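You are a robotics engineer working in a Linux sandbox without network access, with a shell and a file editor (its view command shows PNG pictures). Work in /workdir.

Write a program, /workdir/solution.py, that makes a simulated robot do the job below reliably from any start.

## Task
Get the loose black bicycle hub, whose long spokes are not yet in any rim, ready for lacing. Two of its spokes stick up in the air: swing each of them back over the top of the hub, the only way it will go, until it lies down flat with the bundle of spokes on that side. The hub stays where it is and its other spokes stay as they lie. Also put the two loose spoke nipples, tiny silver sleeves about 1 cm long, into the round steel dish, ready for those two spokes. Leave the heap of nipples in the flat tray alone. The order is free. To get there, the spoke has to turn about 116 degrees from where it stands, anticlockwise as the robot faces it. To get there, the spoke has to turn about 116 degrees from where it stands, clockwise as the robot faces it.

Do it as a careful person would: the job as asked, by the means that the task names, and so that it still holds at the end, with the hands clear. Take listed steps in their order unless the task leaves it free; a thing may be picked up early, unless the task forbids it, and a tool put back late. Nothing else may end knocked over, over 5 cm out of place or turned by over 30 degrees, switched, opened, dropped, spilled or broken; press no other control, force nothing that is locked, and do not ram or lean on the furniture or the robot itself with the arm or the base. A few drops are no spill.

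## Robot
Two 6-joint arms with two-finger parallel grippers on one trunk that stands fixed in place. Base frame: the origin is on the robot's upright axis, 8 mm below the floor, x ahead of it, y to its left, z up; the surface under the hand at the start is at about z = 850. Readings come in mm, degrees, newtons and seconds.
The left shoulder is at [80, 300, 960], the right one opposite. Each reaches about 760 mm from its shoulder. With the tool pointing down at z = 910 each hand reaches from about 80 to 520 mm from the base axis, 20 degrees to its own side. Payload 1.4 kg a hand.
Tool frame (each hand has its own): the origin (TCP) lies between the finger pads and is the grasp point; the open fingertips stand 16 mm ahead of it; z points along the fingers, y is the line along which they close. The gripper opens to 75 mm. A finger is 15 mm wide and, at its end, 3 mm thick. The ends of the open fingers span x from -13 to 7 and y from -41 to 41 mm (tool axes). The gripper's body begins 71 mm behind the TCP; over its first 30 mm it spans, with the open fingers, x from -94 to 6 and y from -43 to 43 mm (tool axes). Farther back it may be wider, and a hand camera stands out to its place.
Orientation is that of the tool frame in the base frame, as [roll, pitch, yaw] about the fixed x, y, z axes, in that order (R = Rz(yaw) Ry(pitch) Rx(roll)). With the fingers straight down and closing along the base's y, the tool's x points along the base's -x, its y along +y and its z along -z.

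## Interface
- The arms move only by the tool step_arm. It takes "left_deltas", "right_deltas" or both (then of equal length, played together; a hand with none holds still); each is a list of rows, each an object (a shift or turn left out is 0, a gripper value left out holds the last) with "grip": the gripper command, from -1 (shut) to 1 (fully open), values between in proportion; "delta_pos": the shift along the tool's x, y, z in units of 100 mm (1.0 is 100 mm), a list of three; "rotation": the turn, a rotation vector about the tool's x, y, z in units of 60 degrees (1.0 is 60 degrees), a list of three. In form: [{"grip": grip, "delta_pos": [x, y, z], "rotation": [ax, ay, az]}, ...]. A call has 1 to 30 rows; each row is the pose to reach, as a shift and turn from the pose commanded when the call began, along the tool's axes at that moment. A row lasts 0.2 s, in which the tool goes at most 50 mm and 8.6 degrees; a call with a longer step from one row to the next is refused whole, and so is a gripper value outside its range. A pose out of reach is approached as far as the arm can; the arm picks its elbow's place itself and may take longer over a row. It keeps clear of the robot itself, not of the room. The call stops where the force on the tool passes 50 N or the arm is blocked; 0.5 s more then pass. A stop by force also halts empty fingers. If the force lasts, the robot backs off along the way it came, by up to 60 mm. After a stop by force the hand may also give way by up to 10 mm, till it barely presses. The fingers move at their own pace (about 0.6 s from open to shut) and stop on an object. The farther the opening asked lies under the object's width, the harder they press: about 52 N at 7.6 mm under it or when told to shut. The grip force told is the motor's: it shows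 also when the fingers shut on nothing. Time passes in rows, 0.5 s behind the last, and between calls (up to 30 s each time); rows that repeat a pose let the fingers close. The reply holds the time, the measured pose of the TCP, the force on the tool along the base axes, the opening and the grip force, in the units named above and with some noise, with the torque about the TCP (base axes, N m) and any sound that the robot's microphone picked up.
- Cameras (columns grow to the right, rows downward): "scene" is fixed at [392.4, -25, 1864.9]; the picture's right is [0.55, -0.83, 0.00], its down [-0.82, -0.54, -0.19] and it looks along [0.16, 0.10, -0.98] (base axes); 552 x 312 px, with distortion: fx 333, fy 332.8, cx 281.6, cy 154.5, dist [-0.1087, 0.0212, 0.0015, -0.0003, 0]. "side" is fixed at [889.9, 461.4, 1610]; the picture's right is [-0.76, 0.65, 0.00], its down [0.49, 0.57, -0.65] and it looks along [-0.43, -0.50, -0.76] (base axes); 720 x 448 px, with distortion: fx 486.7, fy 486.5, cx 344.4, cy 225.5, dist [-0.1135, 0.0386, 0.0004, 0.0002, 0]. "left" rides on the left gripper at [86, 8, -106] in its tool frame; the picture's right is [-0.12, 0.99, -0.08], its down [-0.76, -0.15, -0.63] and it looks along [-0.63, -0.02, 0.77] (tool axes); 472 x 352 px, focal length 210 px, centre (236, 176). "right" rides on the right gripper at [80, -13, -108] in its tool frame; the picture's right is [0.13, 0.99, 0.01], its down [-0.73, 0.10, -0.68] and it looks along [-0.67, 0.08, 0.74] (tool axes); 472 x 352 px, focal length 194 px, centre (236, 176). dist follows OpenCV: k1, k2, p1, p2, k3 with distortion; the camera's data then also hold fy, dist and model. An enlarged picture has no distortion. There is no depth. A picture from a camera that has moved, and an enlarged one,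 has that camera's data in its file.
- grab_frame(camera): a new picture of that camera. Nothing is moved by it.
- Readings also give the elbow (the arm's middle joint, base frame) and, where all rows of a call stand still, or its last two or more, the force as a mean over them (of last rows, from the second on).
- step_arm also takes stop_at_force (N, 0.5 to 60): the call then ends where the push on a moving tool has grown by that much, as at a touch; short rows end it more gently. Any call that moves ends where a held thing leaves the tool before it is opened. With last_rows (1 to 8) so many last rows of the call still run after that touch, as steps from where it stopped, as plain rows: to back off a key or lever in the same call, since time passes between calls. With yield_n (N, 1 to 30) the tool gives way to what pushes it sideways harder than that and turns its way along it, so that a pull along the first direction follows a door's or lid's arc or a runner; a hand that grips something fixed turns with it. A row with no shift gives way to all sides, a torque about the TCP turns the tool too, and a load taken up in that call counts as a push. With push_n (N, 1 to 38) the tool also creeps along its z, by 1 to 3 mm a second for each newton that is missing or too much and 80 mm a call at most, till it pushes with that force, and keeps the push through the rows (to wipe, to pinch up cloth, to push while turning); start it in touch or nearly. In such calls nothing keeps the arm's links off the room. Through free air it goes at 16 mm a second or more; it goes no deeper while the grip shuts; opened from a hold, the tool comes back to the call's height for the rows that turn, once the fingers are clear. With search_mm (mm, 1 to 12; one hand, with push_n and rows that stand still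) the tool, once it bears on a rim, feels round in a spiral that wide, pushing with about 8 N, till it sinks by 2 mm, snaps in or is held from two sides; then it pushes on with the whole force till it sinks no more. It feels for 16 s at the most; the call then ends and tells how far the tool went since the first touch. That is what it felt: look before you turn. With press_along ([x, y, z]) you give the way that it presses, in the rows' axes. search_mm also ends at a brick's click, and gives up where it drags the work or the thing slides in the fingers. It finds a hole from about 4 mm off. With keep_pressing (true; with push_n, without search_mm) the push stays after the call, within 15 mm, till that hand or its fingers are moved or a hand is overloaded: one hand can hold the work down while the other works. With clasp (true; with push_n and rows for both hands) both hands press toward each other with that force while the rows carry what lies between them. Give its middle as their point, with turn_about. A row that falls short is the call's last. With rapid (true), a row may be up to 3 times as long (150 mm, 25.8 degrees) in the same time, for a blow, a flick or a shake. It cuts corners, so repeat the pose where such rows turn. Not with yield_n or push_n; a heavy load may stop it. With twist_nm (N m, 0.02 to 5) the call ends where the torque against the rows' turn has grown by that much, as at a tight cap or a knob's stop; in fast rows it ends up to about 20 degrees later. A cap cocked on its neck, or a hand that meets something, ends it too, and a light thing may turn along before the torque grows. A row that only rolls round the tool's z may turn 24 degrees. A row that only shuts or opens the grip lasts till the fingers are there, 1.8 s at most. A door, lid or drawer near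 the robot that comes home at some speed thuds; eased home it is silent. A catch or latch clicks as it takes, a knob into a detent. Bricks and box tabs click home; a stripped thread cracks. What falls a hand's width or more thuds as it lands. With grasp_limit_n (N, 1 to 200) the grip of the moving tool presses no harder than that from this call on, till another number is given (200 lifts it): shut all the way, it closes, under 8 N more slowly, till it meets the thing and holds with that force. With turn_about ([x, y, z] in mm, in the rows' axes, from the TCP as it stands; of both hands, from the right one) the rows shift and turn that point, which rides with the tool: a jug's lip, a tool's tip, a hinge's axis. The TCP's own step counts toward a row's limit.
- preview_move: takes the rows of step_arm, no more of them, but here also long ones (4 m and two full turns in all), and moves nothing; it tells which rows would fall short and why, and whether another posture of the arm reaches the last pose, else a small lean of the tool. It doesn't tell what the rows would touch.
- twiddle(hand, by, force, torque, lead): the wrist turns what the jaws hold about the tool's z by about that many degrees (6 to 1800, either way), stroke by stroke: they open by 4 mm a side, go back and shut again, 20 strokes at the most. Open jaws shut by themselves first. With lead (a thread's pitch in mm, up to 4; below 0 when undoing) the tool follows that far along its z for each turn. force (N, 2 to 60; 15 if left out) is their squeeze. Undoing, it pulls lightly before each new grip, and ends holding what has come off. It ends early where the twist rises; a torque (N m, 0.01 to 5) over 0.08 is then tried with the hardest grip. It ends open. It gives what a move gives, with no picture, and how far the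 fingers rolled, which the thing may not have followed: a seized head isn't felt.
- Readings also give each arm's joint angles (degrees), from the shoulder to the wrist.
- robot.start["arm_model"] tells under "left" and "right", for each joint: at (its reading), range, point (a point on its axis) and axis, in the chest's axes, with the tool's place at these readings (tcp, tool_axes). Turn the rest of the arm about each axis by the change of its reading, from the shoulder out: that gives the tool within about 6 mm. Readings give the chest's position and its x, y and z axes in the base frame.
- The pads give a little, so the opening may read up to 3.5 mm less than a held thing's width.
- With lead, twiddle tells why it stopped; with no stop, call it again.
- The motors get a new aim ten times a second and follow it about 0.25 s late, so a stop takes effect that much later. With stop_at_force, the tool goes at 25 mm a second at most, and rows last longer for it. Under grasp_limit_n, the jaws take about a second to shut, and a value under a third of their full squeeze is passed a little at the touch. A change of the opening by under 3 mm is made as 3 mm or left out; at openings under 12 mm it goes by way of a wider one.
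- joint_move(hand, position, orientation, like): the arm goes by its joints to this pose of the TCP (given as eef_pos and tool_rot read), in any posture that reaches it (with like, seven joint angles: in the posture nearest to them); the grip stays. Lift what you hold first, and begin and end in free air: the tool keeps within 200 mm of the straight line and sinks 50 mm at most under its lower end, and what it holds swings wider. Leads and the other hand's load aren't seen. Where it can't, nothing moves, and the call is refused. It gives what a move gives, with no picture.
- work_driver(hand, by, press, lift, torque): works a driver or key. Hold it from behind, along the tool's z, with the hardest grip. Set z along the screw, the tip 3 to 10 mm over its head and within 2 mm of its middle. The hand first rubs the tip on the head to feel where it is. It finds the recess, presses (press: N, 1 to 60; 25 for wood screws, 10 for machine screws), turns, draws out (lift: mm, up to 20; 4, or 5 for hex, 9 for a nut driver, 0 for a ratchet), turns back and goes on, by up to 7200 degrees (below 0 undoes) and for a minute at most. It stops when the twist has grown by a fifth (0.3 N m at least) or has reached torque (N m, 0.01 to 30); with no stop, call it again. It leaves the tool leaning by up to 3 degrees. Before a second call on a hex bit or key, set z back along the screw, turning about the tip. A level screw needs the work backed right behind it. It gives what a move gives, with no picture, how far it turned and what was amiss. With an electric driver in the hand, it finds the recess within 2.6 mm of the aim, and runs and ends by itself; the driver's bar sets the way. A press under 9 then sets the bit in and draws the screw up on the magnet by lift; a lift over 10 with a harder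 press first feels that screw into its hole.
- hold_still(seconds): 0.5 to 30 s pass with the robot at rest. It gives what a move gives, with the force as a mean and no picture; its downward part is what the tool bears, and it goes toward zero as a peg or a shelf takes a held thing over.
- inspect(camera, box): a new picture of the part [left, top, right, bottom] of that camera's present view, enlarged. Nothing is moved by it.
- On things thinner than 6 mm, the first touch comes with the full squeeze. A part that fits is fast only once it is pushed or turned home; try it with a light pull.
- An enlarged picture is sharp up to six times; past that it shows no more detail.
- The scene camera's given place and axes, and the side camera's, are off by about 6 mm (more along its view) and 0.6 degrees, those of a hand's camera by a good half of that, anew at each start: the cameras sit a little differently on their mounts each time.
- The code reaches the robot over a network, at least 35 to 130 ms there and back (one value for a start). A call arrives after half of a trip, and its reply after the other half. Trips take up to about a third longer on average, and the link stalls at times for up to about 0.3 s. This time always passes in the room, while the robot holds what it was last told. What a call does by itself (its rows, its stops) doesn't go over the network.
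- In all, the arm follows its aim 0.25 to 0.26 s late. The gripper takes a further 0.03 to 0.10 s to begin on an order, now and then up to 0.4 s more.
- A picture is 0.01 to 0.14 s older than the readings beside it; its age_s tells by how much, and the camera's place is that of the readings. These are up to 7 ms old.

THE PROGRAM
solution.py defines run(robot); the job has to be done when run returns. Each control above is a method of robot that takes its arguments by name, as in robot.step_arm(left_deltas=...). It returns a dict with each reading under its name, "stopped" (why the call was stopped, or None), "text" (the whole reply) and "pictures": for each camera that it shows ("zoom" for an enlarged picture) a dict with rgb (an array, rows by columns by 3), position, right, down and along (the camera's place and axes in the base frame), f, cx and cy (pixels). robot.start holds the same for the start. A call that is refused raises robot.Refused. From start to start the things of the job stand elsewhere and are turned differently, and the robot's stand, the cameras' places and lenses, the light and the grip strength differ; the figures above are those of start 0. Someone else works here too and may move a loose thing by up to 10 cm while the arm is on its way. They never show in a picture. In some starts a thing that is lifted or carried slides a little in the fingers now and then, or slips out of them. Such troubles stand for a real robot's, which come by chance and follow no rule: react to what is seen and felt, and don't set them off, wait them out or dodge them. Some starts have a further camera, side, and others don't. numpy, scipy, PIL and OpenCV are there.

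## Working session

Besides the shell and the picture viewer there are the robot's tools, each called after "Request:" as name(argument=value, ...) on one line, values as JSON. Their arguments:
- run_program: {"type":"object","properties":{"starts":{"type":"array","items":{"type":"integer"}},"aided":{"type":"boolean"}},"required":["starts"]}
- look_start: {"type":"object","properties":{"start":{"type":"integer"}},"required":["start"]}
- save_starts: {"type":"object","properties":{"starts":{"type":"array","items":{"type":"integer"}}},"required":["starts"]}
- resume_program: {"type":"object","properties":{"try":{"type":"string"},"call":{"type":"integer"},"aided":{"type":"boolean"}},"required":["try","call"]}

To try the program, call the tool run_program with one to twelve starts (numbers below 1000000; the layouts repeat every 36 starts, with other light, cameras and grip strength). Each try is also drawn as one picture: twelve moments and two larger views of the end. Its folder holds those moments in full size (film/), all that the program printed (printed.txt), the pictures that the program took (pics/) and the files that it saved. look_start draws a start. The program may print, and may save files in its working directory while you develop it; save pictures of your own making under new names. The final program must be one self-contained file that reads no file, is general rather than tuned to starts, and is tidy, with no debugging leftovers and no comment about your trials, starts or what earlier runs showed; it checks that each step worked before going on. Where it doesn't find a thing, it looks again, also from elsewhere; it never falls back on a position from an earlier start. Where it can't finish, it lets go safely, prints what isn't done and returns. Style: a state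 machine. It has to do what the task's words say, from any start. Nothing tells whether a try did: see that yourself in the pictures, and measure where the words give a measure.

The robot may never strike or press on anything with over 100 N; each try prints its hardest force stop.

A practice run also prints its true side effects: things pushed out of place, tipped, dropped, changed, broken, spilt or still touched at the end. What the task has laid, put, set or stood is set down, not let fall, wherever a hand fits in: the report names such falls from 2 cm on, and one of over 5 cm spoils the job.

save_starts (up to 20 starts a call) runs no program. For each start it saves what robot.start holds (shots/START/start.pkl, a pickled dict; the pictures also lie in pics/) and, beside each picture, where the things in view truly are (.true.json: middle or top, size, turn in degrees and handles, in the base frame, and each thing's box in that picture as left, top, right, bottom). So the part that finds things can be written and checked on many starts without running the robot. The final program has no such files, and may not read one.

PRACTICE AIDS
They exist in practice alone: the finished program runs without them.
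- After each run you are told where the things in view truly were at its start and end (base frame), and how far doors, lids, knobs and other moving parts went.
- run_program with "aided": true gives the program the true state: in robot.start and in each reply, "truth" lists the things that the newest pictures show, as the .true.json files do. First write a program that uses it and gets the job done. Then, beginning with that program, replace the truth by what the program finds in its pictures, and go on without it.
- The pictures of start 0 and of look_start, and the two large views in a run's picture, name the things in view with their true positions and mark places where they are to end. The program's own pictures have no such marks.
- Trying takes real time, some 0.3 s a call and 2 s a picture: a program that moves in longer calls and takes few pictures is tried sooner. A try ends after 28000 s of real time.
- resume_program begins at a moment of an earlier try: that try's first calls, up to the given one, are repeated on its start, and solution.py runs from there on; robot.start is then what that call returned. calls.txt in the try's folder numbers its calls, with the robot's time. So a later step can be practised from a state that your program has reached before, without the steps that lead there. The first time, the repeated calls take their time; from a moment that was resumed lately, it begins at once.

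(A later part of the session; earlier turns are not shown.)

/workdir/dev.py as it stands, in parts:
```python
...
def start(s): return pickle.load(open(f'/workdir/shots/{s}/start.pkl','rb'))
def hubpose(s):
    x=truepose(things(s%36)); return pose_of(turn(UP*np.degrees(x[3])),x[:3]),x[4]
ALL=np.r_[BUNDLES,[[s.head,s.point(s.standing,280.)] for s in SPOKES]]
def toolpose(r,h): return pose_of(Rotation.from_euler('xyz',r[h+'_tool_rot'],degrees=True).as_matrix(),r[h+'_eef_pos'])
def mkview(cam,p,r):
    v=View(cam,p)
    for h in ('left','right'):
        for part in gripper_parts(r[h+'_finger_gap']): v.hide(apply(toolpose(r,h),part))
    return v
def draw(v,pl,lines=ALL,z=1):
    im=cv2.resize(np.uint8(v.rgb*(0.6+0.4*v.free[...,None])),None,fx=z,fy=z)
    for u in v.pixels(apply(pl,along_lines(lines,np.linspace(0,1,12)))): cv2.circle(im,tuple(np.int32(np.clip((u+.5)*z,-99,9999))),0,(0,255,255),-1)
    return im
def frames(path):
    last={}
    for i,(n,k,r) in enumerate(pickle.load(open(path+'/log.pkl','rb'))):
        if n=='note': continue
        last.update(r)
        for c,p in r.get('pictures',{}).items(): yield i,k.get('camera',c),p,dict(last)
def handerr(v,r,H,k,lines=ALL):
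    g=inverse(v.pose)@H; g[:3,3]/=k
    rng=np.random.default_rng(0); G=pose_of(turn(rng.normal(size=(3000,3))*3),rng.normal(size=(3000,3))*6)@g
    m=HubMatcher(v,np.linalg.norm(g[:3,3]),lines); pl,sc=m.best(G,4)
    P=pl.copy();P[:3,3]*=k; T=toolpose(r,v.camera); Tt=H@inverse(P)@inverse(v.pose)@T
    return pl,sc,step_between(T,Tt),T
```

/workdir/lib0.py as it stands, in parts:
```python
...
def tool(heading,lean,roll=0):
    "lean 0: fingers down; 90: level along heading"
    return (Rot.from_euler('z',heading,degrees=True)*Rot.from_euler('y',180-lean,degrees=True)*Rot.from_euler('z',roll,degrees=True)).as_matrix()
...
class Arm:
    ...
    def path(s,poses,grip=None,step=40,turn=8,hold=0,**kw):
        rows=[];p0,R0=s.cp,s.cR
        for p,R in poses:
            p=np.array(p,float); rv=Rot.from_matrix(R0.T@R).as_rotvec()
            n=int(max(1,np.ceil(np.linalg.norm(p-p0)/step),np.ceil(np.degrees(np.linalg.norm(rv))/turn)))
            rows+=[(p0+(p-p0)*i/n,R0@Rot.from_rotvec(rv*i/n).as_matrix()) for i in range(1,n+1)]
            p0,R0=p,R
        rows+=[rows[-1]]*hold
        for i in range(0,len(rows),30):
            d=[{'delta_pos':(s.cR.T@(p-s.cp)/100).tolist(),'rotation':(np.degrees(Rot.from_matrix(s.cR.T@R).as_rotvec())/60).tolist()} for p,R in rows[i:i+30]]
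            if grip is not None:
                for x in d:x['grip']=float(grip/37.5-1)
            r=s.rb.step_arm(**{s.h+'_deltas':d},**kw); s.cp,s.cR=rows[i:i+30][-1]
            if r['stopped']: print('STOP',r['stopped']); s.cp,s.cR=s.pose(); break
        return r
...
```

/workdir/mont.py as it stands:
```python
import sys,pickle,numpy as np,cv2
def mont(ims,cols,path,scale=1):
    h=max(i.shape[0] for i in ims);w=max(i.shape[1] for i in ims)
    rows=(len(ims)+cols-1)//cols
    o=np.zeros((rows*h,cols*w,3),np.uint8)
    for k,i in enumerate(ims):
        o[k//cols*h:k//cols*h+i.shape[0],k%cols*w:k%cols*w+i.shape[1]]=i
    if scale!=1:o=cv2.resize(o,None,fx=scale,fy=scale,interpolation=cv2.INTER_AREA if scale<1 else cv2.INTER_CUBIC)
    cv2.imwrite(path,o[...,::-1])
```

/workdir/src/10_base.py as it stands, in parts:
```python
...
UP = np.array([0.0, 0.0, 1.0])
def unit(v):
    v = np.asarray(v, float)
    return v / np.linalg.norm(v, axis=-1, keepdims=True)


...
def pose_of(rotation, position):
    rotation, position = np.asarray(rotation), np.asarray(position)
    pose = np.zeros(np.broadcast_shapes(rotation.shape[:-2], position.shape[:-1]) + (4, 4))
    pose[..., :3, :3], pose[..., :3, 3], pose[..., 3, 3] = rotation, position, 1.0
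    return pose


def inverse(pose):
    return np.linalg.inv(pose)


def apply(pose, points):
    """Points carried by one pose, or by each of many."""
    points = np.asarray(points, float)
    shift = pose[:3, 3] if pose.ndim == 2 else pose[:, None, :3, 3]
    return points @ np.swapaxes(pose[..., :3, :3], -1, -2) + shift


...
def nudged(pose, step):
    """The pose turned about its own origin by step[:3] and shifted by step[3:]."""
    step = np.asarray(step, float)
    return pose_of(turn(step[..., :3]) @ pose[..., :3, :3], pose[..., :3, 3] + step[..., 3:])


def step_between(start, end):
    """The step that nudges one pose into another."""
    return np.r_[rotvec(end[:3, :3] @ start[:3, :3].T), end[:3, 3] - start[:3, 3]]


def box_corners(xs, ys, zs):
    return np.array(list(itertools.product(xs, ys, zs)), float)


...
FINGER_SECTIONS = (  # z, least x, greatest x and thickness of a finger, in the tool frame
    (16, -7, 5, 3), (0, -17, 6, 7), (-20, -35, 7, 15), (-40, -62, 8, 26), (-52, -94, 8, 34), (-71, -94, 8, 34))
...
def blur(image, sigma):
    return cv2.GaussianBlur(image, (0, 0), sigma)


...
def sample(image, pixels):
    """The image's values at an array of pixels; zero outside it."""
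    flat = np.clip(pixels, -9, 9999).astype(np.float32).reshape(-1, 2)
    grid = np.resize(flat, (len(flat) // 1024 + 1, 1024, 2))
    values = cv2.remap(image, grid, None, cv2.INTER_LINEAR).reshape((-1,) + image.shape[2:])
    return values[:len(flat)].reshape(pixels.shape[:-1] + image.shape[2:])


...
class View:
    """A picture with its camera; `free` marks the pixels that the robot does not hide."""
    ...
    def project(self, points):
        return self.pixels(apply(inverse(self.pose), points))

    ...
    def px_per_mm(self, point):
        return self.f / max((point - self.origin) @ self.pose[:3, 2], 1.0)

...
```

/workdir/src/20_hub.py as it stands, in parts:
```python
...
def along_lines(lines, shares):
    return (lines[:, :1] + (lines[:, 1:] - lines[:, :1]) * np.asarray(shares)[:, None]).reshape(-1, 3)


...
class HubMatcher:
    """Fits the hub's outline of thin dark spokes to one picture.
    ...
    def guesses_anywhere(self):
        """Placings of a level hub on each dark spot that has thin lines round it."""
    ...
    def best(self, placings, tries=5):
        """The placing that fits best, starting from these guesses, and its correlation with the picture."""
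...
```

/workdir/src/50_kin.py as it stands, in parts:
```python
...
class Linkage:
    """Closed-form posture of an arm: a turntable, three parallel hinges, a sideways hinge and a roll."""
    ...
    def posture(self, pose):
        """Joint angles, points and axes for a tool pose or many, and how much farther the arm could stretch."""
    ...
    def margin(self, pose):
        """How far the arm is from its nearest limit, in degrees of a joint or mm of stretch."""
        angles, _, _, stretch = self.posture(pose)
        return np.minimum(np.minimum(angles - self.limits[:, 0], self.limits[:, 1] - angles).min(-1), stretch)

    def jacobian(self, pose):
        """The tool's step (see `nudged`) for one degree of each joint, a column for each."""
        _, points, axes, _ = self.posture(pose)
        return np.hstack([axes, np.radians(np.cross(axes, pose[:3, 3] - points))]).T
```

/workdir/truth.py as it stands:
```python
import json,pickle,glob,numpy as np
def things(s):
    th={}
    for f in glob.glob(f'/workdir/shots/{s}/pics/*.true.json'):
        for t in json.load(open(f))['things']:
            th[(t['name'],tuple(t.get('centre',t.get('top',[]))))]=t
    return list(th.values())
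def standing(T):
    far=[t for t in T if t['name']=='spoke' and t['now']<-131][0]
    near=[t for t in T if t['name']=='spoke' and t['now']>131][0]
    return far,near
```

Request:
run_program(starts=[1,0], aided=true)

```text
start 1: the program ran to its end; ended at 182 s after 180 calls; force stops 0; side effects: none; picture: runs/005_start1/film.png
truly, at the start (base frame, mm): spoke middle [644.0, -11.0, 882.0], turned to -131.8 degrees (shut -132.0, open 132.0); spoke middle [605.0, 64.0, 876.0], turned to 131.8 degrees (shut -132.0, open 132.0); steel parts dish middle [387.0, 6.0, 762.0], turned -99.0 degrees; spoke middle [545.0, 147.0, 766.0], turned to 61.4 degrees (shut -132.0, open 132.0); spoke middle [560.0, 160.0, 759.0], turned to 17.8 degrees (shut -132.0, open 132.0); spoke middle [580.0, 162.0, 752.0], turned to -25.9 degrees (shut -132.0, open 132.0); spoke middle [597.0, 152.0, 750.0], turned to -68.9 degrees (shut -132.0, open 132.0); spoke middle [617.0, 149.0, 769.0], turned to 80.3 degrees (shut -132.0, open 132.0); spoke middle [615.0, 161.0, 765.0], turned to 38.1 degrees (shut -132.0, open 132.0); spoke middle [606.0, 144.0, 749.0], turned to -89.2 degrees (shut -132.0, open 132.0); spoke middle [543.0, -94.0, 768.0], turned to -102.4 degrees (shut -132.0, open 132.0); spoke middle [613.0, 164.0, 758.0], turned to -5.2 degrees (shut -132.0, open 132.0); spoke middle [610.0, 158.0, 751.0], turned to -48.1 degrees (shut -132.0, open 132.0); spoked rear hub middle [624.0, 17.0, 772.0], turned -93.0 degrees; spoke middle [552.0, -112.0, 766.0], turned to -60.9 degrees (shut -132.0, open 132.0); spoke middle [647.0, 150.0, 769.0], turned to 69.9 degrees (shut -132.0, open 132.0)
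truly, at the end (base frame, mm): spoke middle [644.0, -11.0, 882.0], turned to -131.8 degrees (shut -132.0, open 132.0); spoke middle [605.0, 64.0, 876.0], turned to 131.8 degrees (shut -132.0, open 132.0); steel parts dish middle [387.0, 6.0, 762.0], turned -99.0 degrees; front axle nut middle [361.0, -604.0, 746.0], turned -129.0 degrees; reflector bag middle [590.0, -467.0, 771.0], turned -93.0 degrees; rear axle nut middle [299.0, -626.0, 746.0], turned -146.0 degrees; spoke middle [552.0, -112.0, 766.0], turned to -60.9 degrees (shut -132.0, open 132.0); spoke middle [560.0, -123.0, 759.0], turned to -17.8 degrees (shut -132.0, open 132.0); spoke middle [543.0, -94.0, 768.0], turned to -102.4 degrees (shut -132.0, open 132.0); spoke middle [545.0, 147.0, 766.0], turned to 61.4 degrees (shut -132.0, open 132.0); spoke middle [570.0, -124.0, 752.0], turned to 25.7 degrees (shut -132.0, open 132.0); spoke middle [560.0, 160.0, 759.0], turned to 17.8 degrees (shut -132.0, open 132.0); spoke key middle [455.0, -635.0, 746.0], turned -83.0 degrees; spoke middle [597.0, -125.0, 765.0], turned to -38.3 degrees (shut -132.0, open 132.0); spoke middle [583.0, -115.0, 750.0], turned to 68.7 degrees (shut -132.0, open 132.0); spoke middle [590.0, -121.0, 751.0], turned to 47.8 degrees (shut -132.0, open 132.0)
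truly, parts that move: spoke turns from -132 (shut) to 132 (open) degrees: -131.8 at the start, -131.8 to -131.8 on the way, -131.8 at the end; spoke turns from -132 (shut) to 132 (open) degrees: 131.8 at the start, 131.8 to 131.8 on the way, 131.8 at the end; spoke turns from -132 (shut) to 132 (open) degrees: 61.4 at the start, 61.4 to 61.4 on the way, 61.4 at the end; spoke turns from -132 (shut) to 132 (open) degrees: 17.8 at the start, 17.8 to 17.8 on the way, 17.8 at the end; spoke turns from -132 (shut) to 132 (open) degrees: -25.9 at the start, -25.9 to -25.9 on the way, -25.9 at the end; spoke turns from -132 (shut) to 132 (open) degrees: -68.9 at the start, -68.9 to -68.9 on the way, -68.9 at the end; spoke turns from -132 (shut) to 132 (open) degrees: 80.3 at the start, 80.3 to 80.3 on the way, 80.3 at the end; spoke turns from -132 (shut) to 132 (open) degrees: 38.1 at the start, 38.1 to 38.1 on the way, 38.1 at the end

start 0: the program ran to its end; ended at 189 s after 180 calls; force stops 0; side effects: none; picture: runs/005_start0/film.png
truly, at the start (base frame, mm): spoke middle [748.0, 11.0, 1011.0], turned to -131.8 degrees (shut -132.0, open 132.0); spoke middle [703.0, 97.0, 1003.0], turned to 131.8 degrees (shut -132.0, open 132.0); spoke nipple middle [525.0, -56.0, 853.0], turned -93.0 degrees; steel parts dish middle [465.0, 55.0, 875.0], turned 72.0 degrees; spoke middle [634.0, 191.0, 877.0], turned to 61.4 degrees (shut -132.0, open 132.0); spoke middle [651.0, 206.0, 870.0], turned to 17.8 degrees (shut -132.0, open 132.0); spoke middle [674.0, 209.0, 862.0], turned to -25.9 degrees (shut -132.0, open 132.0); spoke middle [694.0, 198.0, 859.0], turned to -68.9 degrees (shut -132.0, open 132.0); spoke middle [644.0, -106.0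, 877.0], turned to -60.9 degrees (shut -132.0, open 132.0); spoke middle [654.0, -118.0, 870.0], turned to -17.7 degrees (shut -132.0, open 132.0); rear axle nut middle [420.0, -620.0, 855.0], turned -74.0 degrees; spoke middle [633.0, -85.0, 880.0], turned to -102.4 degrees (shut -132.0, open 132.0); spoke middle [708.0, 204.0, 861.0], turned to -48.1 degrees (shut -132.0, open 132.0); spoke middle [665.0, -119.0, 863.0], turned to 26.2 degrees (shut -132.0, open 132.0); spoke middle [712.0, 212.0, 868.0], turned to -5.2 degrees (shut -132.0, open 132.0); spoke middle [705.0, 189.0, 858.0], turned to -89.2 degrees (shut -132.0, open 132.0)
truly, at the end (base frame, mm): spoke middle [748.0, 11.0, 1011.0], turned to -131.8 degrees (shut -132.0, open 132.0); spoke middle [703.0, 97.0, 1003.0], turned to 131.8 degrees (shut -132.0, open 132.0); spoke nipple middle [525.0, -56.0, 853.0], turned -93.0 degrees; steel parts dish middle [465.0, 55.0, 875.0], turned 72.0 degrees; spoke middle [633.0, -85.0, 880.0], turned to -102.4 degrees (shut -132.0, open 132.0); spoke middle [644.0, -106.0, 877.0], turned to -60.9 degrees (shut -132.0, open 132.0); spoke middle [634.0, 191.0, 877.0], turned to 61.4 degrees (shut -132.0, open 132.0); spoke middle [654.0, -118.0, 870.0], turned to -17.7 degrees (shut -132.0, open 132.0); spoke middle [651.0, 206.0, 870.0], turned to 17.8 degrees (shut -132.0, open 132.0); spoke middle [665.0, -119.0, 863.0], turned to 26.2 degrees (shut -132.0, open 132.0); spoke middle [679.0, -108.0, 859.0], turned to 68.7 degrees (shut -132.0, open 132.0); spoke middle [674.0, 209.0, 862.0], turned to -25.9 degrees (shut -132.0, open 132.0); spoke middle [688.0, -116.0, 861.0], turned to 47.8 degrees (shut -132.0, open 132.0)
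truly, parts that move: spoke turns from -132 (shut) to 132 (open) degrees: -131.8 at the start, -131.8 to -131.8 on the way, -131.8 at the end; spoke turns from -132 (shut) to 132 (open) degrees: 131.8 at the start, 131.8 to 131.8 on the way, 131.8 at the end; spoke turns from -132 (shut) to 132 (open) degrees: 61.4 at the start, 61.4 to 61.4 on the way, 61.4 at the end; spoke turns from -132 (shut) to 132 (open) degrees: 17.8 at the start, 17.8 to 17.8 on the way, 17.8 at the end; spoke turns from -132 (shut) to 132 (open) degrees: -25.9 at the start, -25.9 to -25.9 on the way, -25.9 at the end; spoke turns from -132 (shut) to 132 (open) degrees: -68.9 at the start, -68.9 to -68.9 on the way, -68.9 at the end; spoke turns from -132 (shut) to 132 (open) degrees: -60.9 at the start, -60.9 to -60.9 on the way, -60.9 at the end; spoke turns from -132 (shut) to 132 (open) degrees: -17.7 at the start, -17.7 to -17.7 on the way, -17.7 at the end
```

```bash
cd /workdir; cat >> dev.py <<'E'
def links(st):
    chest=pose_of(np.transpose(st['chest axes']),st['chest position'])
    return {h:Linkage(st['arm_model'][h],chest) for h in ('left','right')}
E
cat > t3.py <<'E'
from dev import *
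np.set_printoptions(precision=2)
D={}
for s in (1,0):
    H,k=hubpose(s); K=links(start(s))
    for h in K:
        rows=[]
        for i,cam,p,r in frames(f'runs/005_start{s}'):
            if cam==h and i:
                v=mkview(cam,p,r); pl,sc,e,T=handerr(v,r,H,k)
                if sc>.62: rows.append((T,e,sc,v.pose,pl))
        D[s,h]=rows
        E=np.array([r[1] for r in rows]); W=np.array([4,4,4,1,1,1.])
        print(s,h,len(rows),'score',np.mean([r[2] for r in rows]).round(2),'mean',E.mean(0),'sd',E.std(0))
        def mount(T): 
            M=np.zeros((6,6));M[:3,:3]=M[3:,3:]=T[:3,:3];return M
        def sag(T):
            a,p,ax,_=K[h].posture(T); ms=[(p[2],1.5,2),(p[3],1,3),(p[4],.5,4),(apply(T,[-44,0,-100]),.8,6)]
            tq=np.array([sum(m*np.cross(c-p[j],-UP)@ax[j] for c,m,n in ms if n>j) for j in range(6)])/100
            return K[h].jacobian(T)*tq
        for name,f,pri in (('joints',lambda T:K[h].jacobian(T),[2]*6),('j+mount',lambda T:np.c_[K[h].jacobian(T),mount(T)],[2]*6+[.3]*3+[3]*3),('j+m+sag',lambda T:np.c_[K[h].jacobian(T),mount(T),sag(T)],[2]*6+[.3]*3+[3]*3+[1]*6),('tool',mount,[3]*3+[10]*3),('j+tool',lambda T:np.c_[K[h].jacobian(T),mount(T)],[2]*6+[3]*3+[10]*3)):
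            A=np.vstack([f(r[0])*W[:,None] for r in rows]); b=(E*W).ravel()
            x=np.linalg.solve(A.T@A+np.diag(1/np.array(pri,float)**2),A.T@b)
            print('   ',name,'res',((b-A@x).reshape(-1,6)/W).std(0),'x',x.round(1))
pickle.dump(D,open('cal.pkl','wb'))
print(K['left'].lengths,K['left'].knuckle,K['left'].limits.ravel(),K['right'].limits.ravel())
E
python3 t3.py
cat > t4.py <<'E'
from dev import *
np.set_printoptions(precision=2)
for s in (1,0):
  K=links(start(s))
  for h in K:
    N=[k for n,k,r in pickle.load(open(f'runs/005_start{s}/log.pkl','rb')) if n=='note' and k['h']==h]
    C=np.array([K[h].posture(n['cmd'])[0] for n in N]);G=np.array([K[h].posture(n['got'])[0] for n in N])
    sg=np.sign(np.diff(C,axis=0))[:22]; e=(G-C)[1:23]
    print(s,h,'lag',(-e*sg).mean(0),'sd',(-e*sg).std(0),'bias',e.mean(0))
    if s==1 and h=='left':
        for i in list(range(22,37))+list(range(51,65)): print(N[i]['cmd'][:3,3].round(1),N[i]['got'][:3,3],(G-C)[i],N[i]['F'])
E
python3 t4.py
```

```text
1 left 16 score 0.71 mean [-1.2  -1.06 -0.53  2.43 -5.8   8.94] sd [0.76 0.5  0.42 2.64 3.48 3.66]
    joints res [0.44 0.4  0.4  2.27 3.   2.97] x [-0.2 -0.6 -0.3 -1.2 -0.5  0. ]
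    j+mount res [0.4  0.34 0.35 1.5  3.04 2.43] x [-0.1 -0.2 -0.2 -1.8 -1.   0.2 -0.7  0.1 -0.  -1.2  0.9 -3.2]
    j+m+sag res [0.36 0.38 0.38 1.62 2.98 1.92] x [-0.2 -1.8  0.  -2.1 -0.8  0.1 -0.5  0.2 -0.  -1.4  0.5 -1.7  0.   0.1 -0.   0.5  0.7  0. ]
    tool res [0.76 0.82 0.63 3.25 5.08 4.12] x [ 0.5 -1.  -0.3 -6.8 -3.4 -3.5]
    j+tool res [0.39 0.35 0.35 1.48 3.04 2.4 ] x [-0.1 -0.2 -0.2 -1.9 -1.1  0.1 -0.7  0.1  0.1 -1.2  1.1 -3.3]
1 right 7 score 0.67 mean [ 1.86 -0.79  3.95 -3.69 -2.82  4.86] sd [0.77 1.01 0.74 2.95 5.24 4.25]
    joints res [0.46 0.46 0.55 2.78 5.21 4.94] x [-0.8 -3.1  4.1 -3.2  3.2 -3.9]
    j+mount res [0.36 0.43 0.6  3.01 3.16 4.43] x [ -1.   -0.4   2.1  -3.8   2.9  -3.9  -0.5  -0.2  -0.1   5.4  -0.8 -13.2]
    j+m+sag res [0.26 0.48 0.55 3.02 3.45 3.94] x [ -0.9  -2.6   3.8  -4.    2.9  -3.8  -0.6  -0.2  -0.1   5.5  -1.1 -11.7   0.    0.2  -0.2   0.4  -1.1   0. ]
    tool res [0.74 1.03 1.28 2.64 4.08 4.5 ] x [-2.7 -1.7 -2.7  2.  -2.2 -6.8]
    j+tool res [0.34 0.44 0.62 3.2  2.9  4.33] x [ -1.1   0.2   1.8  -4.1   2.9  -1.3  -0.6  -0.3  -2.7   6.2  -2.6 -17. ]
0 left 8 score 0.67 mean [-3.26  2.08  0.47  0.75  3.47 -0.44] sd [0.19 0.85 0.81 2.56 1.13 8.1 ]
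    joints res [0.27 0.83 0.37 3.56 1.86 4.2 ] x [ 1.5  0.2 -0.7  1.3 -3.2 -2.4]
    j+mount res [0.36 0.74 0.26 2.1  2.32 2.98] x [ 2.   0.2 -0.3  0.9 -4.2 -2.  -0.7  0.6 -0.  -3.5 -1.4 -2.6]
    j+m+sag res [0.38 0.8  0.25 2.03 2.31 2.36] x [ 2.  -0.1 -2.1  1.1 -4.1 -2.1 -0.6  0.5 -0.  -3.8 -1.1 -2.6  0.   0.   0.3 -0.2 -0.7  0. ]
    tool res [0.27 1.24 0.57 2.43 1.48 7.26] x [ 1.8 -0.2 -3.2  0.5 -2.1 -0.1]
    j+tool res [0.36 0.72 0.24 2.15 2.4  2.88] x [ 2.1  0.2 -0.3  0.9 -4.5 -0.7 -0.9  0.7 -1.4 -3.5 -2.2 -2.8]
0 right 4 score 0.64 mean [  1.    -1.32   1.7  -10.01  -2.49   8.8 ] sd [0.19 0.63 0.2  1.61 6.31 1.71]
    joints res [0.32 0.42 0.23 3.13 6.92 2.3 ] x [-0.4 -2.3  2.3 -1.3  2.  -1.1]
    j+mount res [0.26 0.34 0.28 1.22 1.56 3.16] x [ -0.1  -0.1   1.1  -2.2   1.7  -0.9  -0.3  -0.   -0.   -0.9  -0.6 -14.6]
    j+m+sag res [0.24 0.45 0.21 1.34 1.62 1.98] x [  0.4  -2.1  -1.6  -2.3   1.1  -0.5  -0.2   0.1  -0.   -4.4   0.5 -15.4   0.    0.1   0.5  -0.4  -0.4   0. ]
    tool res [0.41 0.4  0.5  1.12 2.88 3.06] x [ -1.4   1.6  -1.    3.5   0.6 -14. ]
    j+tool res [0.24 0.32 0.32 1.3  1.02 3.22] x [ -0.    0.1   1.2  -2.2   1.3  -0.3  -0.5   0.3  -0.6  -0.3   0.5 -16.9]
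[ 20.   263.99 252.18  74.06] [ -44.      0.05 -166.28] [-173.    148.    -87.98  118.02  -11.79  161.21  -74.23  101.77  -88.     88.   -117.99  118.01] [-148.    173.    -88.    118.    -11.75  161.25  -74.25  101.75  -87.99   88.01 -117.99  118.01]
1 left lag [0.16 0.75 0.76 0.52 0.31 0.25] sd [0.28 0.76 0.9  1.55 0.26 0.45] bias [ 0.25  0.4   0.72 -1.54 -0.17  0.33]
[380. 150. 857.] [382.3 150.4 853.7] [ 0.04  0.19  0.39 -1.1   0.32  0.14] [-4.2, 0.9, -0.9]
[383. 150. 857.] [385.3 150.1 853.9] [-0.03  0.02  0.58 -1.3   0.4  -0.03] [-3.5, 1.0, -0.4]
[386. 150. 857.] [388.3 149.1 854.5] [-0.15  0.04  0.4  -1.14  0.4  -0.25] [-4.2, 1.5, -0.6]
[389. 150. 857.] [391.  150.5 854.8] [ 0.04 -0.17  0.66 -1.19  0.39 -0.26] [-4.8, 1.9, -0.6]
[392. 150. 857.] [394.  150.2 855. ] [-0.   -0.16  0.6  -1.14  0.39 -0.3 ] [-4.6, 1.2, -0.2]
[395. 150. 857.] [397.1 149.4 855. ] [-0.1  -0.08  0.47 -1.09  0.39 -0.4 ] [-4.3, 1.4, 0.4]
[393. 150. 857.] [397.1 149.4 855.1] [ 0.    0.31 -0.18 -0.83  0.39 -0.29] [2.2, -0.3, 1.4]
[391. 150. 857.] [395.5 149.9 854.1] [ 0.08  0.63 -0.43 -0.68  0.41 -0.22] [2.0, -1.6, 1.1]
[389. 150. 857.] [392.2 150.6 851.9] [ 0.1   1.   -0.39 -0.54  0.41 -0.1 ] [3.5, -1.8, 1.0]
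[387. 150. 857.] [389.3 151.5 849.3] [ 0.2   1.34 -0.23 -0.64  0.35 -0.  ] [5.6, -2.0, -0.3]
[385. 150. 857.] [387.2 152.2 849.2] [ 0.29  1.27 -0.1  -0.71  0.35  0.09] [6.3, -1.3, -0.2]
[383. 150. 857.] [385.9 152.2 849.8] [ 0.31  1.37 -0.39 -0.52  0.35  0.21] [7.9, -2.4, 0.3]
[381. 150. 857.] [383.9 152.7 849.5] [ 0.38  1.35 -0.28 -0.61  0.35  0.28] [4.3, -1.6, -0.8]
[379. 150. 857.] [383.  152.6 849.2] [ 0.42  1.51 -0.47 -0.67  0.39  0.32] [7.8, -2.9, -0.7]
[380. 150. 857.] [382.2 152.7 849.4] [ 0.35  1.23 -0.05 -0.71  0.35  0.25] [1.4, -0.3, -0.4]
[380. 150. 860.] [382.7 152.3 853.4] [ 0.35  0.74  0.39 -1.24  0.26  0.35] [-3.5, 1.0, -1.6]
[380. 150. 863.] [381.1 152.7 854.2] [ 0.28  0.89  0.75 -1.39  0.33  0.28] [-3.7, 3.3, -1.5]
[380. 150. 866.] [381.5 152.7 856.9] [ 0.32  1.06  0.57 -1.29  0.3   0.32] [-1.1, 1.8, -2.3]
[380. 150. 869.] [381.7 153.4 858.3] [ 0.42  1.35  0.53 -1.32  0.31  0.42] [-5.0, 2.8, -1.8]
[380. 150. 872.] [380.8 153.4 860. ] [ 0.36  1.46  0.7  -1.38  0.33  0.36] [0.1, -0.6, -3.0]
[380. 150. 870.] [381.2 152.7 860.2] [ 0.27  1.35  0.32 -0.99  0.37  0.27] [1.0, -0.9, -2.1]
[380. 150. 868.] [381.7 152.9 860. ] [ 0.37  1.28  0.01 -0.63  0.28  0.37] [1.8, -0.7, -1.2]
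[380. 150. 866.] [381.9 152.7 860.2] [ 0.34  1.09 -0.25 -0.29  0.31  0.34] [-0.2, 0.6, -0.7]
[380. 150. 864.] [383.6 151.7 859.7] [ 0.29  0.89 -0.39 -0.48  0.32  0.29] [4.6, -1.2, 1.4]
[380. 150. 862.] [384.2 151.8 858.2] [ 0.35  0.76 -0.33 -0.63  0.3   0.35] [1.5, -1.2, 1.5]
[380. 150. 860.] [384.3 151.5 856.9] [ 0.32  0.54 -0.2  -0.77  0.28  0.32] [4.8, -0.3, 0.6]
[380. 150. 858.] [384.7 151.3 856.7] [ 0.31  0.5  -0.57 -0.36  0.28  0.31] [0.2, 0.2, 1.0]
[380. 150. 856.] [385.4 151.  855. ] [ 0.32  0.43 -0.57 -0.51  0.26  0.32] [-0.2, -0.1, 1.3]
[380. 150. 857.] [385.5 151.3 855.1] [ 0.36  0.5  -0.45 -0.69  0.26  0.37] [-0.7, 1.0, 0.9]
1 right lag [ 0.62  1.1   0.89 -0.09  0.43  0.85] sd [1.97 5.45 1.98 6.57 1.12 1.93] bias [-1.94  4.98  0.6  -6.44  0.99 -1.87]
0 left lag [0.21 0.6  0.18 0.19 0.33 0.26] sd [0.14 0.36 0.54 0.51 0.3  0.24] bias [ 0.05  0.12 -0.06  0.02 -0.14  0.04]
0 right lag [-0.09  3.87  2.13 16.46  1.84 -2.6 ] sd [13.69 14.6  47.57 58.   18.07 30.41] bias [  6.04  -6.69  29.64 -38.54  -6.74  21.02]
```

```bash
cd /workdir; cat > t4.py <<'E'
from dev import *
for s,h in ((1,'left'),(1,'right'),(0,'right')):
    K=links(start(s)); c=0; prev=None
    for n,k,r in pickle.load(open(f'runs/005_start{s}/log.pkl','rb')):
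        if n=='step_arm': ex=[l for l in r['text'].split('\n') if not l.startswith(('left_','right_','t:','chest')) and 'allow a turn' not in l]; t=r['t']
        if n=='note' and k['h']==h and c<23:
            c+=1; e=step_between(k['cmd'],k['got'])
            m=min(K[h].margin(nudged(prev,step_between(prev,k['cmd'])*u)) for u in np.linspace(0,1,20)) if prev is not None else 99
            if ex or m<3 or c==23: print(s,h,c,e,'margin %.0f'%m,ex)
            prev=k['cmd']
ims=[]
for s,h in ((1,'right'),(0,'left'),(0,'right')):
    H,k=hubpose(s)
    for i,cam,p,r in [f for f in frames(f'runs/005_start{s}') if f[1]==h][1:4]:
        v=mkview(cam,p,r); pl,sc,e,T=handerr(v,r,H,k); im=draw(v,pl); cv2.putText(im,'%.2f'%sc,(5,340),0,.7,(255,255,0),2); ims.append(im)
mont(ims,3,'v/a.png')
E
python3 t4.py
```

```text
1 left 23 [ 0.1 -0.6 -0.1  2.3  0.4 -3.3] margin 32 []
1 right 23 [ -0.2  -0.8  -0.4  22.6  -1.4 -28.6] margin 32 []
0 right 11 [ 52.8   8.1 -26.6   0.8 -42.2  -3.4] margin -6 ["right hand out of reach, approached as far as the arm can: row 14 (row 14: the arm can't take that pose from this posture; short by 4.0 mm and 4.0 degrees)"]
0 right 13 [  50.2    2.1  -22.2  -35.8  -99.2 -110.7] margin 36 ['right hand out of reach, approached as far as the arm can: row 3 (row 3: joint 6 at its end (1 is at the shoulder); short by 19.0 mm and 8.0 degrees)']
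0 right 14 [  24.8  -14.1  -12.2 -116.1   19.7  -88.9] margin 36 ['right hand out of reach, approached as far as the arm can: row 1 (row 1: joint 6 at its end (1 is at the shoulder); short by 20.0 mm and 6.0 degrees)']
0 right 20 [ 18.1 -19.9 -28.1 -95.  116.6 -28.1] margin 22 ['right hand out of reach, approached as far as the arm can: row 4 (row 4: joint 4, 6 at its end (1 is at the shoulder); short by 8.0 mm and 2.0 degrees)']
0 right 21 [  21.6  -23.   -19.3 -107.8   33.2  -24. ] margin 21 ['right hand out of reach, approached as far as the arm can: row 3 (row 3: joint 6 at its end (1 is at the shoulder); short by 12.0 mm and 4.0 degrees)']
0 right 23 [  22.5  -24.1  -19.7  -71.8  161.  -133.8] margin 9 []
```

View /workdir/v/a.png

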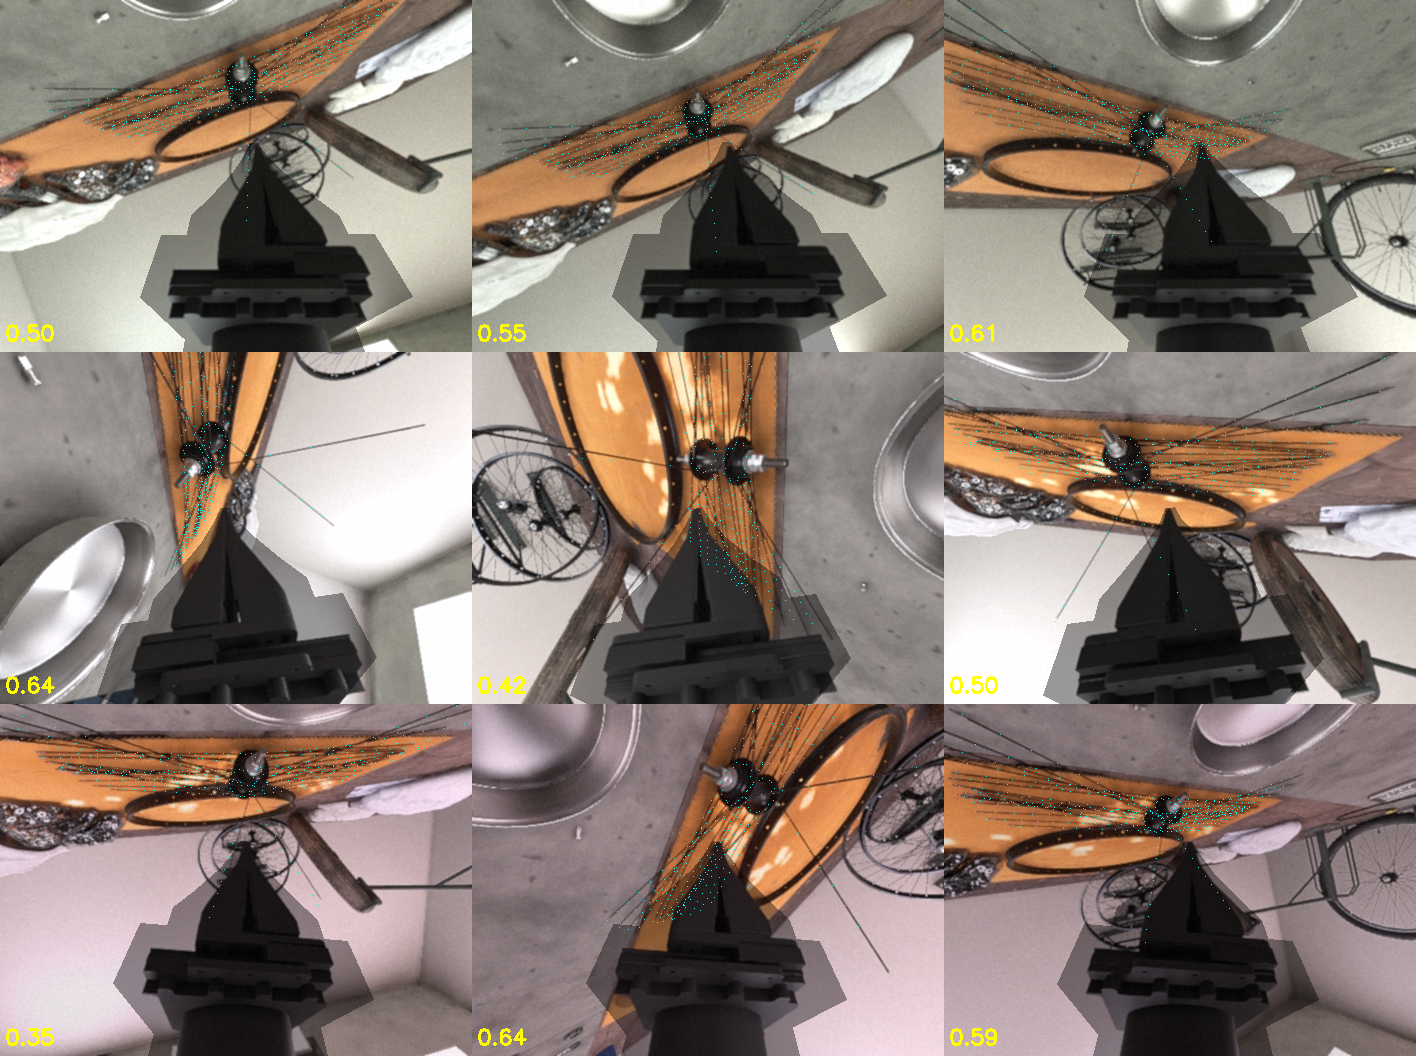

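```bash
cd /workdir; cat > t4.py <<'E'
from dev import *
np.set_printoptions(precision=2)
for s,h in ((1,'left'),(1,'right'),(0,'left'),(0,'right')):
  K=links(start(s))
  for hyp in ('cmd','meas'):
    L=pickle.load(open(f'runs/005_start{s}/log.pkl','rb'))
    M=toolpose(L[0][2],h); C=M.copy(); E=[];Cs=[]
    for n,k,r in L:
        if n=='step_arm' and h+'_deltas' in k:
            if 'out of reach' in r['text']: break
            d=k[h+'_deltas'][-1]; A=(C if hyp=='cmd' else M)[:3,:3]
            C=nudged(C,np.r_[A@d['rotation']*60,A@d['delta_pos']*100]); M=toolpose(r,h)
            Cs.append(K[h].posture(C)[0]);E.append(K[h].posture(M)[0]-Cs[-1])
    E=np.array(E); sg=np.sign(np.diff(Cs,axis=0))[:24]; e=E[1:25]
    print(s,h,hyp,len(E),'lag',(-e*sg).mean(0),'sd',(-e*sg).std(0),'bias',e.mean(0),'late',E[-30:].mean(0))
E
python3 t4.py
```

```text
1 left cmd 0 lag nan sd nan bias nan late nan
1 left meas 0 lag nan sd nan bias nan late nan
1 right cmd 0 lag nan sd nan bias nan late nan
1 right meas 0 lag nan sd nan bias nan late nan
0 left cmd 68 lag [0.18 0.59 0.18 0.21 0.3  0.27] sd [0.2  0.35 0.52 0.49 0.35 0.23] bias [ 0.01  0.09 -0.07  0.03 -0.08  0.01] late [ 0.15  0.16 -0.32  0.31  0.25  0.11]
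0 left meas 68 lag [ 0.21  0.35 -0.44  0.03  0.51 -0.01] sd [0.42 1.12 2.69 3.06 1.2  1.62] bias [-0.24  0.45 -1.5   2.08  0.51 -1.25] late [-0.01  0.54 -1.89  3.49  0.9  -2.48]
0 right cmd 12 lag [0.16 0.48 0.4  0.13 0.52 0.2 ] sd [0.17 0.5  0.42 0.4  0.15 0.28] bias [ 0.04 -0.28  0.21 -0.07 -0.15 -0.  ] late [ 0.01 -0.23  0.15 -0.07 -0.13 -0.01]
0 right meas 12 lag [ 0.06 -0.14 -0.75 -0.23  0.23  0.23] sd [0.33 1.27 3.12 2.38 0.72 0.45] bias [-0.21  0.18 -2.15  1.88  0.37  0.05] late [-0.22  0.19 -2.01  1.71  0.34  0.04]/workdir/t4.py:15: RuntimeWarning: Mean of empty slice.
  print(s,h,hyp,len(E),'lag',(-e*sg).mean(0),'sd',(-e*sg).std(0),'bias',e.mean(0),'late',E[-30:].mean(0))
numpy/_core/_methods.py:144: RuntimeWarning: invalid value encountered in scalar divide
  ret = ret.dtype.type(ret / rcount)
numpy/_core/_methods.py:222: RuntimeWarning: Degrees of freedom <= 0 for slice
  ret = _var(a, axis=axis, dtype=dtype, out=out, ddof=ddof,
numpy/_core/_methods.py:180: RuntimeWarning: invalid value encountered in divide
  arrmean = um.true_divide(arrmean, div, out=arrmean,
numpy/_core/_methods.py:214: RuntimeWarning: invalid value encountered in scalar divide
  ret = ret.dtype.type(ret / rcount)
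```

```bash
cd /workdir; ls . src; python3 - <<'E'
import pickle
L=pickle.load(open('runs/005_start1/log.pkl','rb'))
for n,k,r in L[1:5]:
    print(n,[ (a,b) for a,b in r.items() if 'reach' in a or 'angles' in a or 'eef' in a or a=='stopped'])
E
```

```text
.:
a1.py
a2.py
cal.pkl
dev.py
e1.py
e2.py
hub0.py
lib0.py
mont.py
pics
runs
shots
solution.py
src
start0
t1.py
t2.py
t3.py
t4.py
truth.py
v

src:
10_base.py
20_hub.py
50_kin.py
step_arm [('stopped', None), ('left_eef_pos', [279.8, 124.9, 1025.4]), ('left_joint angles', [33.5, 11.5, 0.0, 81.8, 87.6, 89.7, 33.0]), ('left hand out of reach, approached as far as the arm can', 'row 2 (row 2: joint 4 at its end (1 is at the shoulder); short by 5.0 mm and 0.0 degrees)'), ('right_eef_pos', [247.4, -111.8, 1023.2]), ('right_joint angles', [39.0, 6.7, 0.0, 87.8, 85.9, 89.6, 38.8])]
step_arm [('stopped', None), ('left_eef_pos', [283.8, 331.5, 1015.3]), ('left_joint angles', [-7.4, -8.9, 0.0, 103.9, 75.3, 89.0, -6.9]), ('right_eef_pos', [247.4, -111.8, 1023.2]), ('right_joint angles', [39.0, 6.7, 0.0, 87.8, 85.9, 89.6, 38.8])]
step_arm [('stopped', None), ('left_eef_pos', [283.8, 331.9, 1014.9]), ('left_joint angles', [-7.5, -8.9, 0.0, 103.9, 75.3, 89.0, -6.9]), ('right_eef_pos', [240.5, -112.1, 1028.7]), ('right_joint angles', [39.7, 6.2, 0.0, 87.1, 87.6, 89.7, 39.5]), ('right hand out of reach, approached as far as the arm can', 'row 1 (row 1: joint 4 at its end (1 is at the shoulder); short by 14.0 mm and 0.0 degrees)')]
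step_arm [('stopped', None), ('left_eef_pos', [283.8, 331.8, 1014.9]), ('left_joint angles', [-7.5, -8.9, 0.0, 103.9, 75.3, 89.0, -6.9]), ('right_eef_pos', [301.5, -331.4, 993.5]), ('right_joint angles', [-6.7, -6.3, 0.0, 106.6, 69.2, 89.2, -6.4])]
```

```bash
cd /workdir; cat > t5.py <<'E'
from dev import *
def apex(v,T,side,gap):
    P=lambda p:v.project(apply(T,p))
    y=side*(gap/2+1.5)
    # rectified patch on the plane x=5
    a,b=np.meshgrid(np.arange(-14,14,.1),np.arange(-14,44,.1))
    g=sample(v.rgb.mean(-1),P(np.stack([5+0*a,y+a,b],-1)))
    lo=np.percentile(g[:80],8); hi=np.median(g[-150:])
    m=np.uint8(g<(lo+hi)/2); n,l,st,_=cv2.connectedComponentsWithStats(m)
    j=np.bincount(l[:5].ravel(),minlength=2)[1:].argmax()+1
    r,c=np.nonzero(l==j); top=r.max(); 
    return P([5,y+a[0,int(c[r>top-20].mean())],b[top,0]]),lo,hi
if __name__=='__main__':
  for h in ('left','right'):
    X=[];C=[]
    for s in range(40):
        st=start(s); v=View(h,st['pictures'][h]); T=toolpose(st,h); gap=st[h+'_finger_gap']
        try: A=[apex(v,T,sd,gap) for sd in (-1,1)]
        except Exception as e: continue
        U=np.array([a[0] for a in A])
        f=lambda x:(v.project(apply(T,np.array([[5,-gap/2-1.5,16],[5,gap/2+1.5,16]])-x))-U).ravel()
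        r=least_squares(f,[0,0,0]); X.append(np.r_[r.x,np.abs(r.fun).max(),A[0][1:]]); C.append(apply(inverse(T),v.origin))
        if s<2: print(s,h,X[-1])
    X=np.array(X); ok=X[:,3]<1.5; print(h,ok.sum(),'median',np.median(X[ok],0),'sd',X[ok].std(0),'min',X[ok].min(0),'max',X[ok].max(0)); print('   cam',np.min(C,0),np.max(C,0))
E
python3 t5.py
```

```text
0 left [ -2.4   0.9   4.6   0.1  42.5 129. ]
1 left [ -4.4   1.8  10.1   0.   47.2 158.4]
left 27 median [ -0.8  -0.8   1.1   0.2  42.3 120.6] sd [ 3.5  2.4  3.7  0.1  5.6 32.6] min [-7.2 -6.8 -4.9  0.  29.3 94.1] max [  9.2   2.7  10.1   0.5  51.9 254.8]
   cam [  77.6    2.3 -111.1] [  88.5   13.9 -105. ]
0 right [  1.5  -1.3  -3.8   0.   43.4 124.9]
1 right [ -1.   -2.   -3.2   6.3  56.7 125.2]
right 31 median [ -0.6   1.2   0.3   0.2  41.3 123.8] sd [ 3.4  2.3  3.9  0.2  7.  16.7] min [ -8.7  -2.   -6.9   0.   28.1 101.4] max [  7.2   8.6  11.4   0.8  58.8 160.3]
   cam [  77.5  -15.  -111. ] [  90.1   -3.  -104.8]
```

```bash
cd /workdir
cat > src/30_mount.py <<'E'

# ---------------------------------------------------------------- finding the fingers

def mount_shift(view, tool, gap):
    """How far a hand camera sits from its stated place (tool axes), judged by the outline of the open fingers.

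    Also returns how clearly the outline shows, from 0 to 1.
    """
    z, back, front, thick = np.transpose(FINGER_SECTIONS[:3])
    edge = np.r_[np.c_[front, gap / 2 + thick, z][::-1], [[front[0], gap / 2, z[0]]], np.c_[back, 0 * z + gap / 2, z]]
    lines = np.concatenate([np.stack([e[:-1], e[1:]], 1) for e in (edge, edge[::-1] * [1, -1, 1])])
    zoom = view.px_per_mm(tool[:3, 3])
    run = unit(np.diff(view.project(apply(tool, lines)), axis=1))
    outward = np.repeat(run[:, 0, ::-1] * [-1, 1], 8, axis=0)
    points = along_lines(lines, np.linspace(0.06, 0.94, 8))
    light = np.log(view.rgb.max(-1) + 10.0)
    shift, scores = np.zeros(3), np.zeros(1)
    for step, count in ((2.0, 8), (0.6, 5), (0.2, 5)):
        trials = shift + step * box_corners(*[range(-count, count + 1)] * 3)
        pixels = view.project(apply(tool, points - trials[:, None]))
        soft, reach = blur(light, max(0.6, 0.4 * step * zoom)), outward * max(0.7, 0.6 * step) * zoom
        scores = np.tanh(1.5 * (sample(soft, pixels + reach) - sample(soft, pixels - reach))).mean(-1)
        shift = trials[scores.argmax()]
    return shift, scores.max()

E
cat > t6.py <<'E'
import dev
from dev import *
V=[]
for s in range(40):
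    st=start(s)
    for h in ('left','right'): V.append((View(h,st['pictures'][h]),toolpose(st,h),st[h+'_finger_gap']))
R=[mount_shift(*v) for v in V]; X=np.array([r[0] for r in R]); S=np.array([r[1] for r in R])
print(X.mean(0),X.std(0),np.sort(S)[[0,1,2,3,10,40,79]].round(2).tolist(),X[:4])
ims=[]
for mode in ('front','inner'):
  for side in (-1,1):
    acc=0
    for (v,T,gap),x in zip(V,X):
        a,b=np.meshgrid(np.arange(-35,20,.15),np.arange(-30,26,.15))
        P=np.stack([5+0*a,side*(gap/2+a),b],-1) if mode=='front' else np.stack([a,side*gap/2+0*a,b],-1)
        acc=acc+sample(v.rgb,v.project(apply(T,P-x)))/len(V)
    im=np.uint8(np.clip(acc*1.7,0,255))
    for g in range(-30,21,10): x=int((g+35)/.15); cv2.line(im,(x,0),(x,900),(255,0,0) if g==0 else (0,200,200),1)
    for g in (-20,-10,0,10,16): y=int((g+30)/.15); cv2.line(im,(0,y),(900,y),(255,0,0) if g==0 else (0,200,200),1)
    ims.append(im)
mont(ims,4,'v/a.png')
B=[]
for s in range(0,40,2):
    st=start(s); H,k=hubpose(s)
    for cam in ('scene','side'):
        v=mkview(cam,st['pictures'][cam],st)
        m=HubMatcher(v,np.linalg.norm(v.origin-[600,0,820]),ALL); pl,sc=m.best(m.guesses_anywhere())
        if sc>.6: B.append([cam=='side',100*(np.linalg.norm(pl[:3,3])*k/np.linalg.norm(v.origin-H[:3,3])-1)])
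B=np.array(B)
for c in (0,1): print('range bias %',c,B[B[:,0]==c,1].mean(),B[B[:,0]==c,1].std())
E
python3 t6.py
```

```text
[-0.1  0.3  1.6] [3.1 2.4 3.4] [0.33000001311302185, 0.3700000047683716, 0.38999998569488525, 0.4099999964237213, 0.46000000834465027, 0.5600000023841858, 0.6800000071525574] [[-2.2  0.8  5.6]
 [ 1.4 -1.2 -2.4]
 [-3.6  1.6 10.2]
 [ 2.2 -2.4  2.8]]
range bias % 0 -1.096511542293539 1.2688745072473986
range bias % 1 -0.29894670620228875 0.6777012357502326
```

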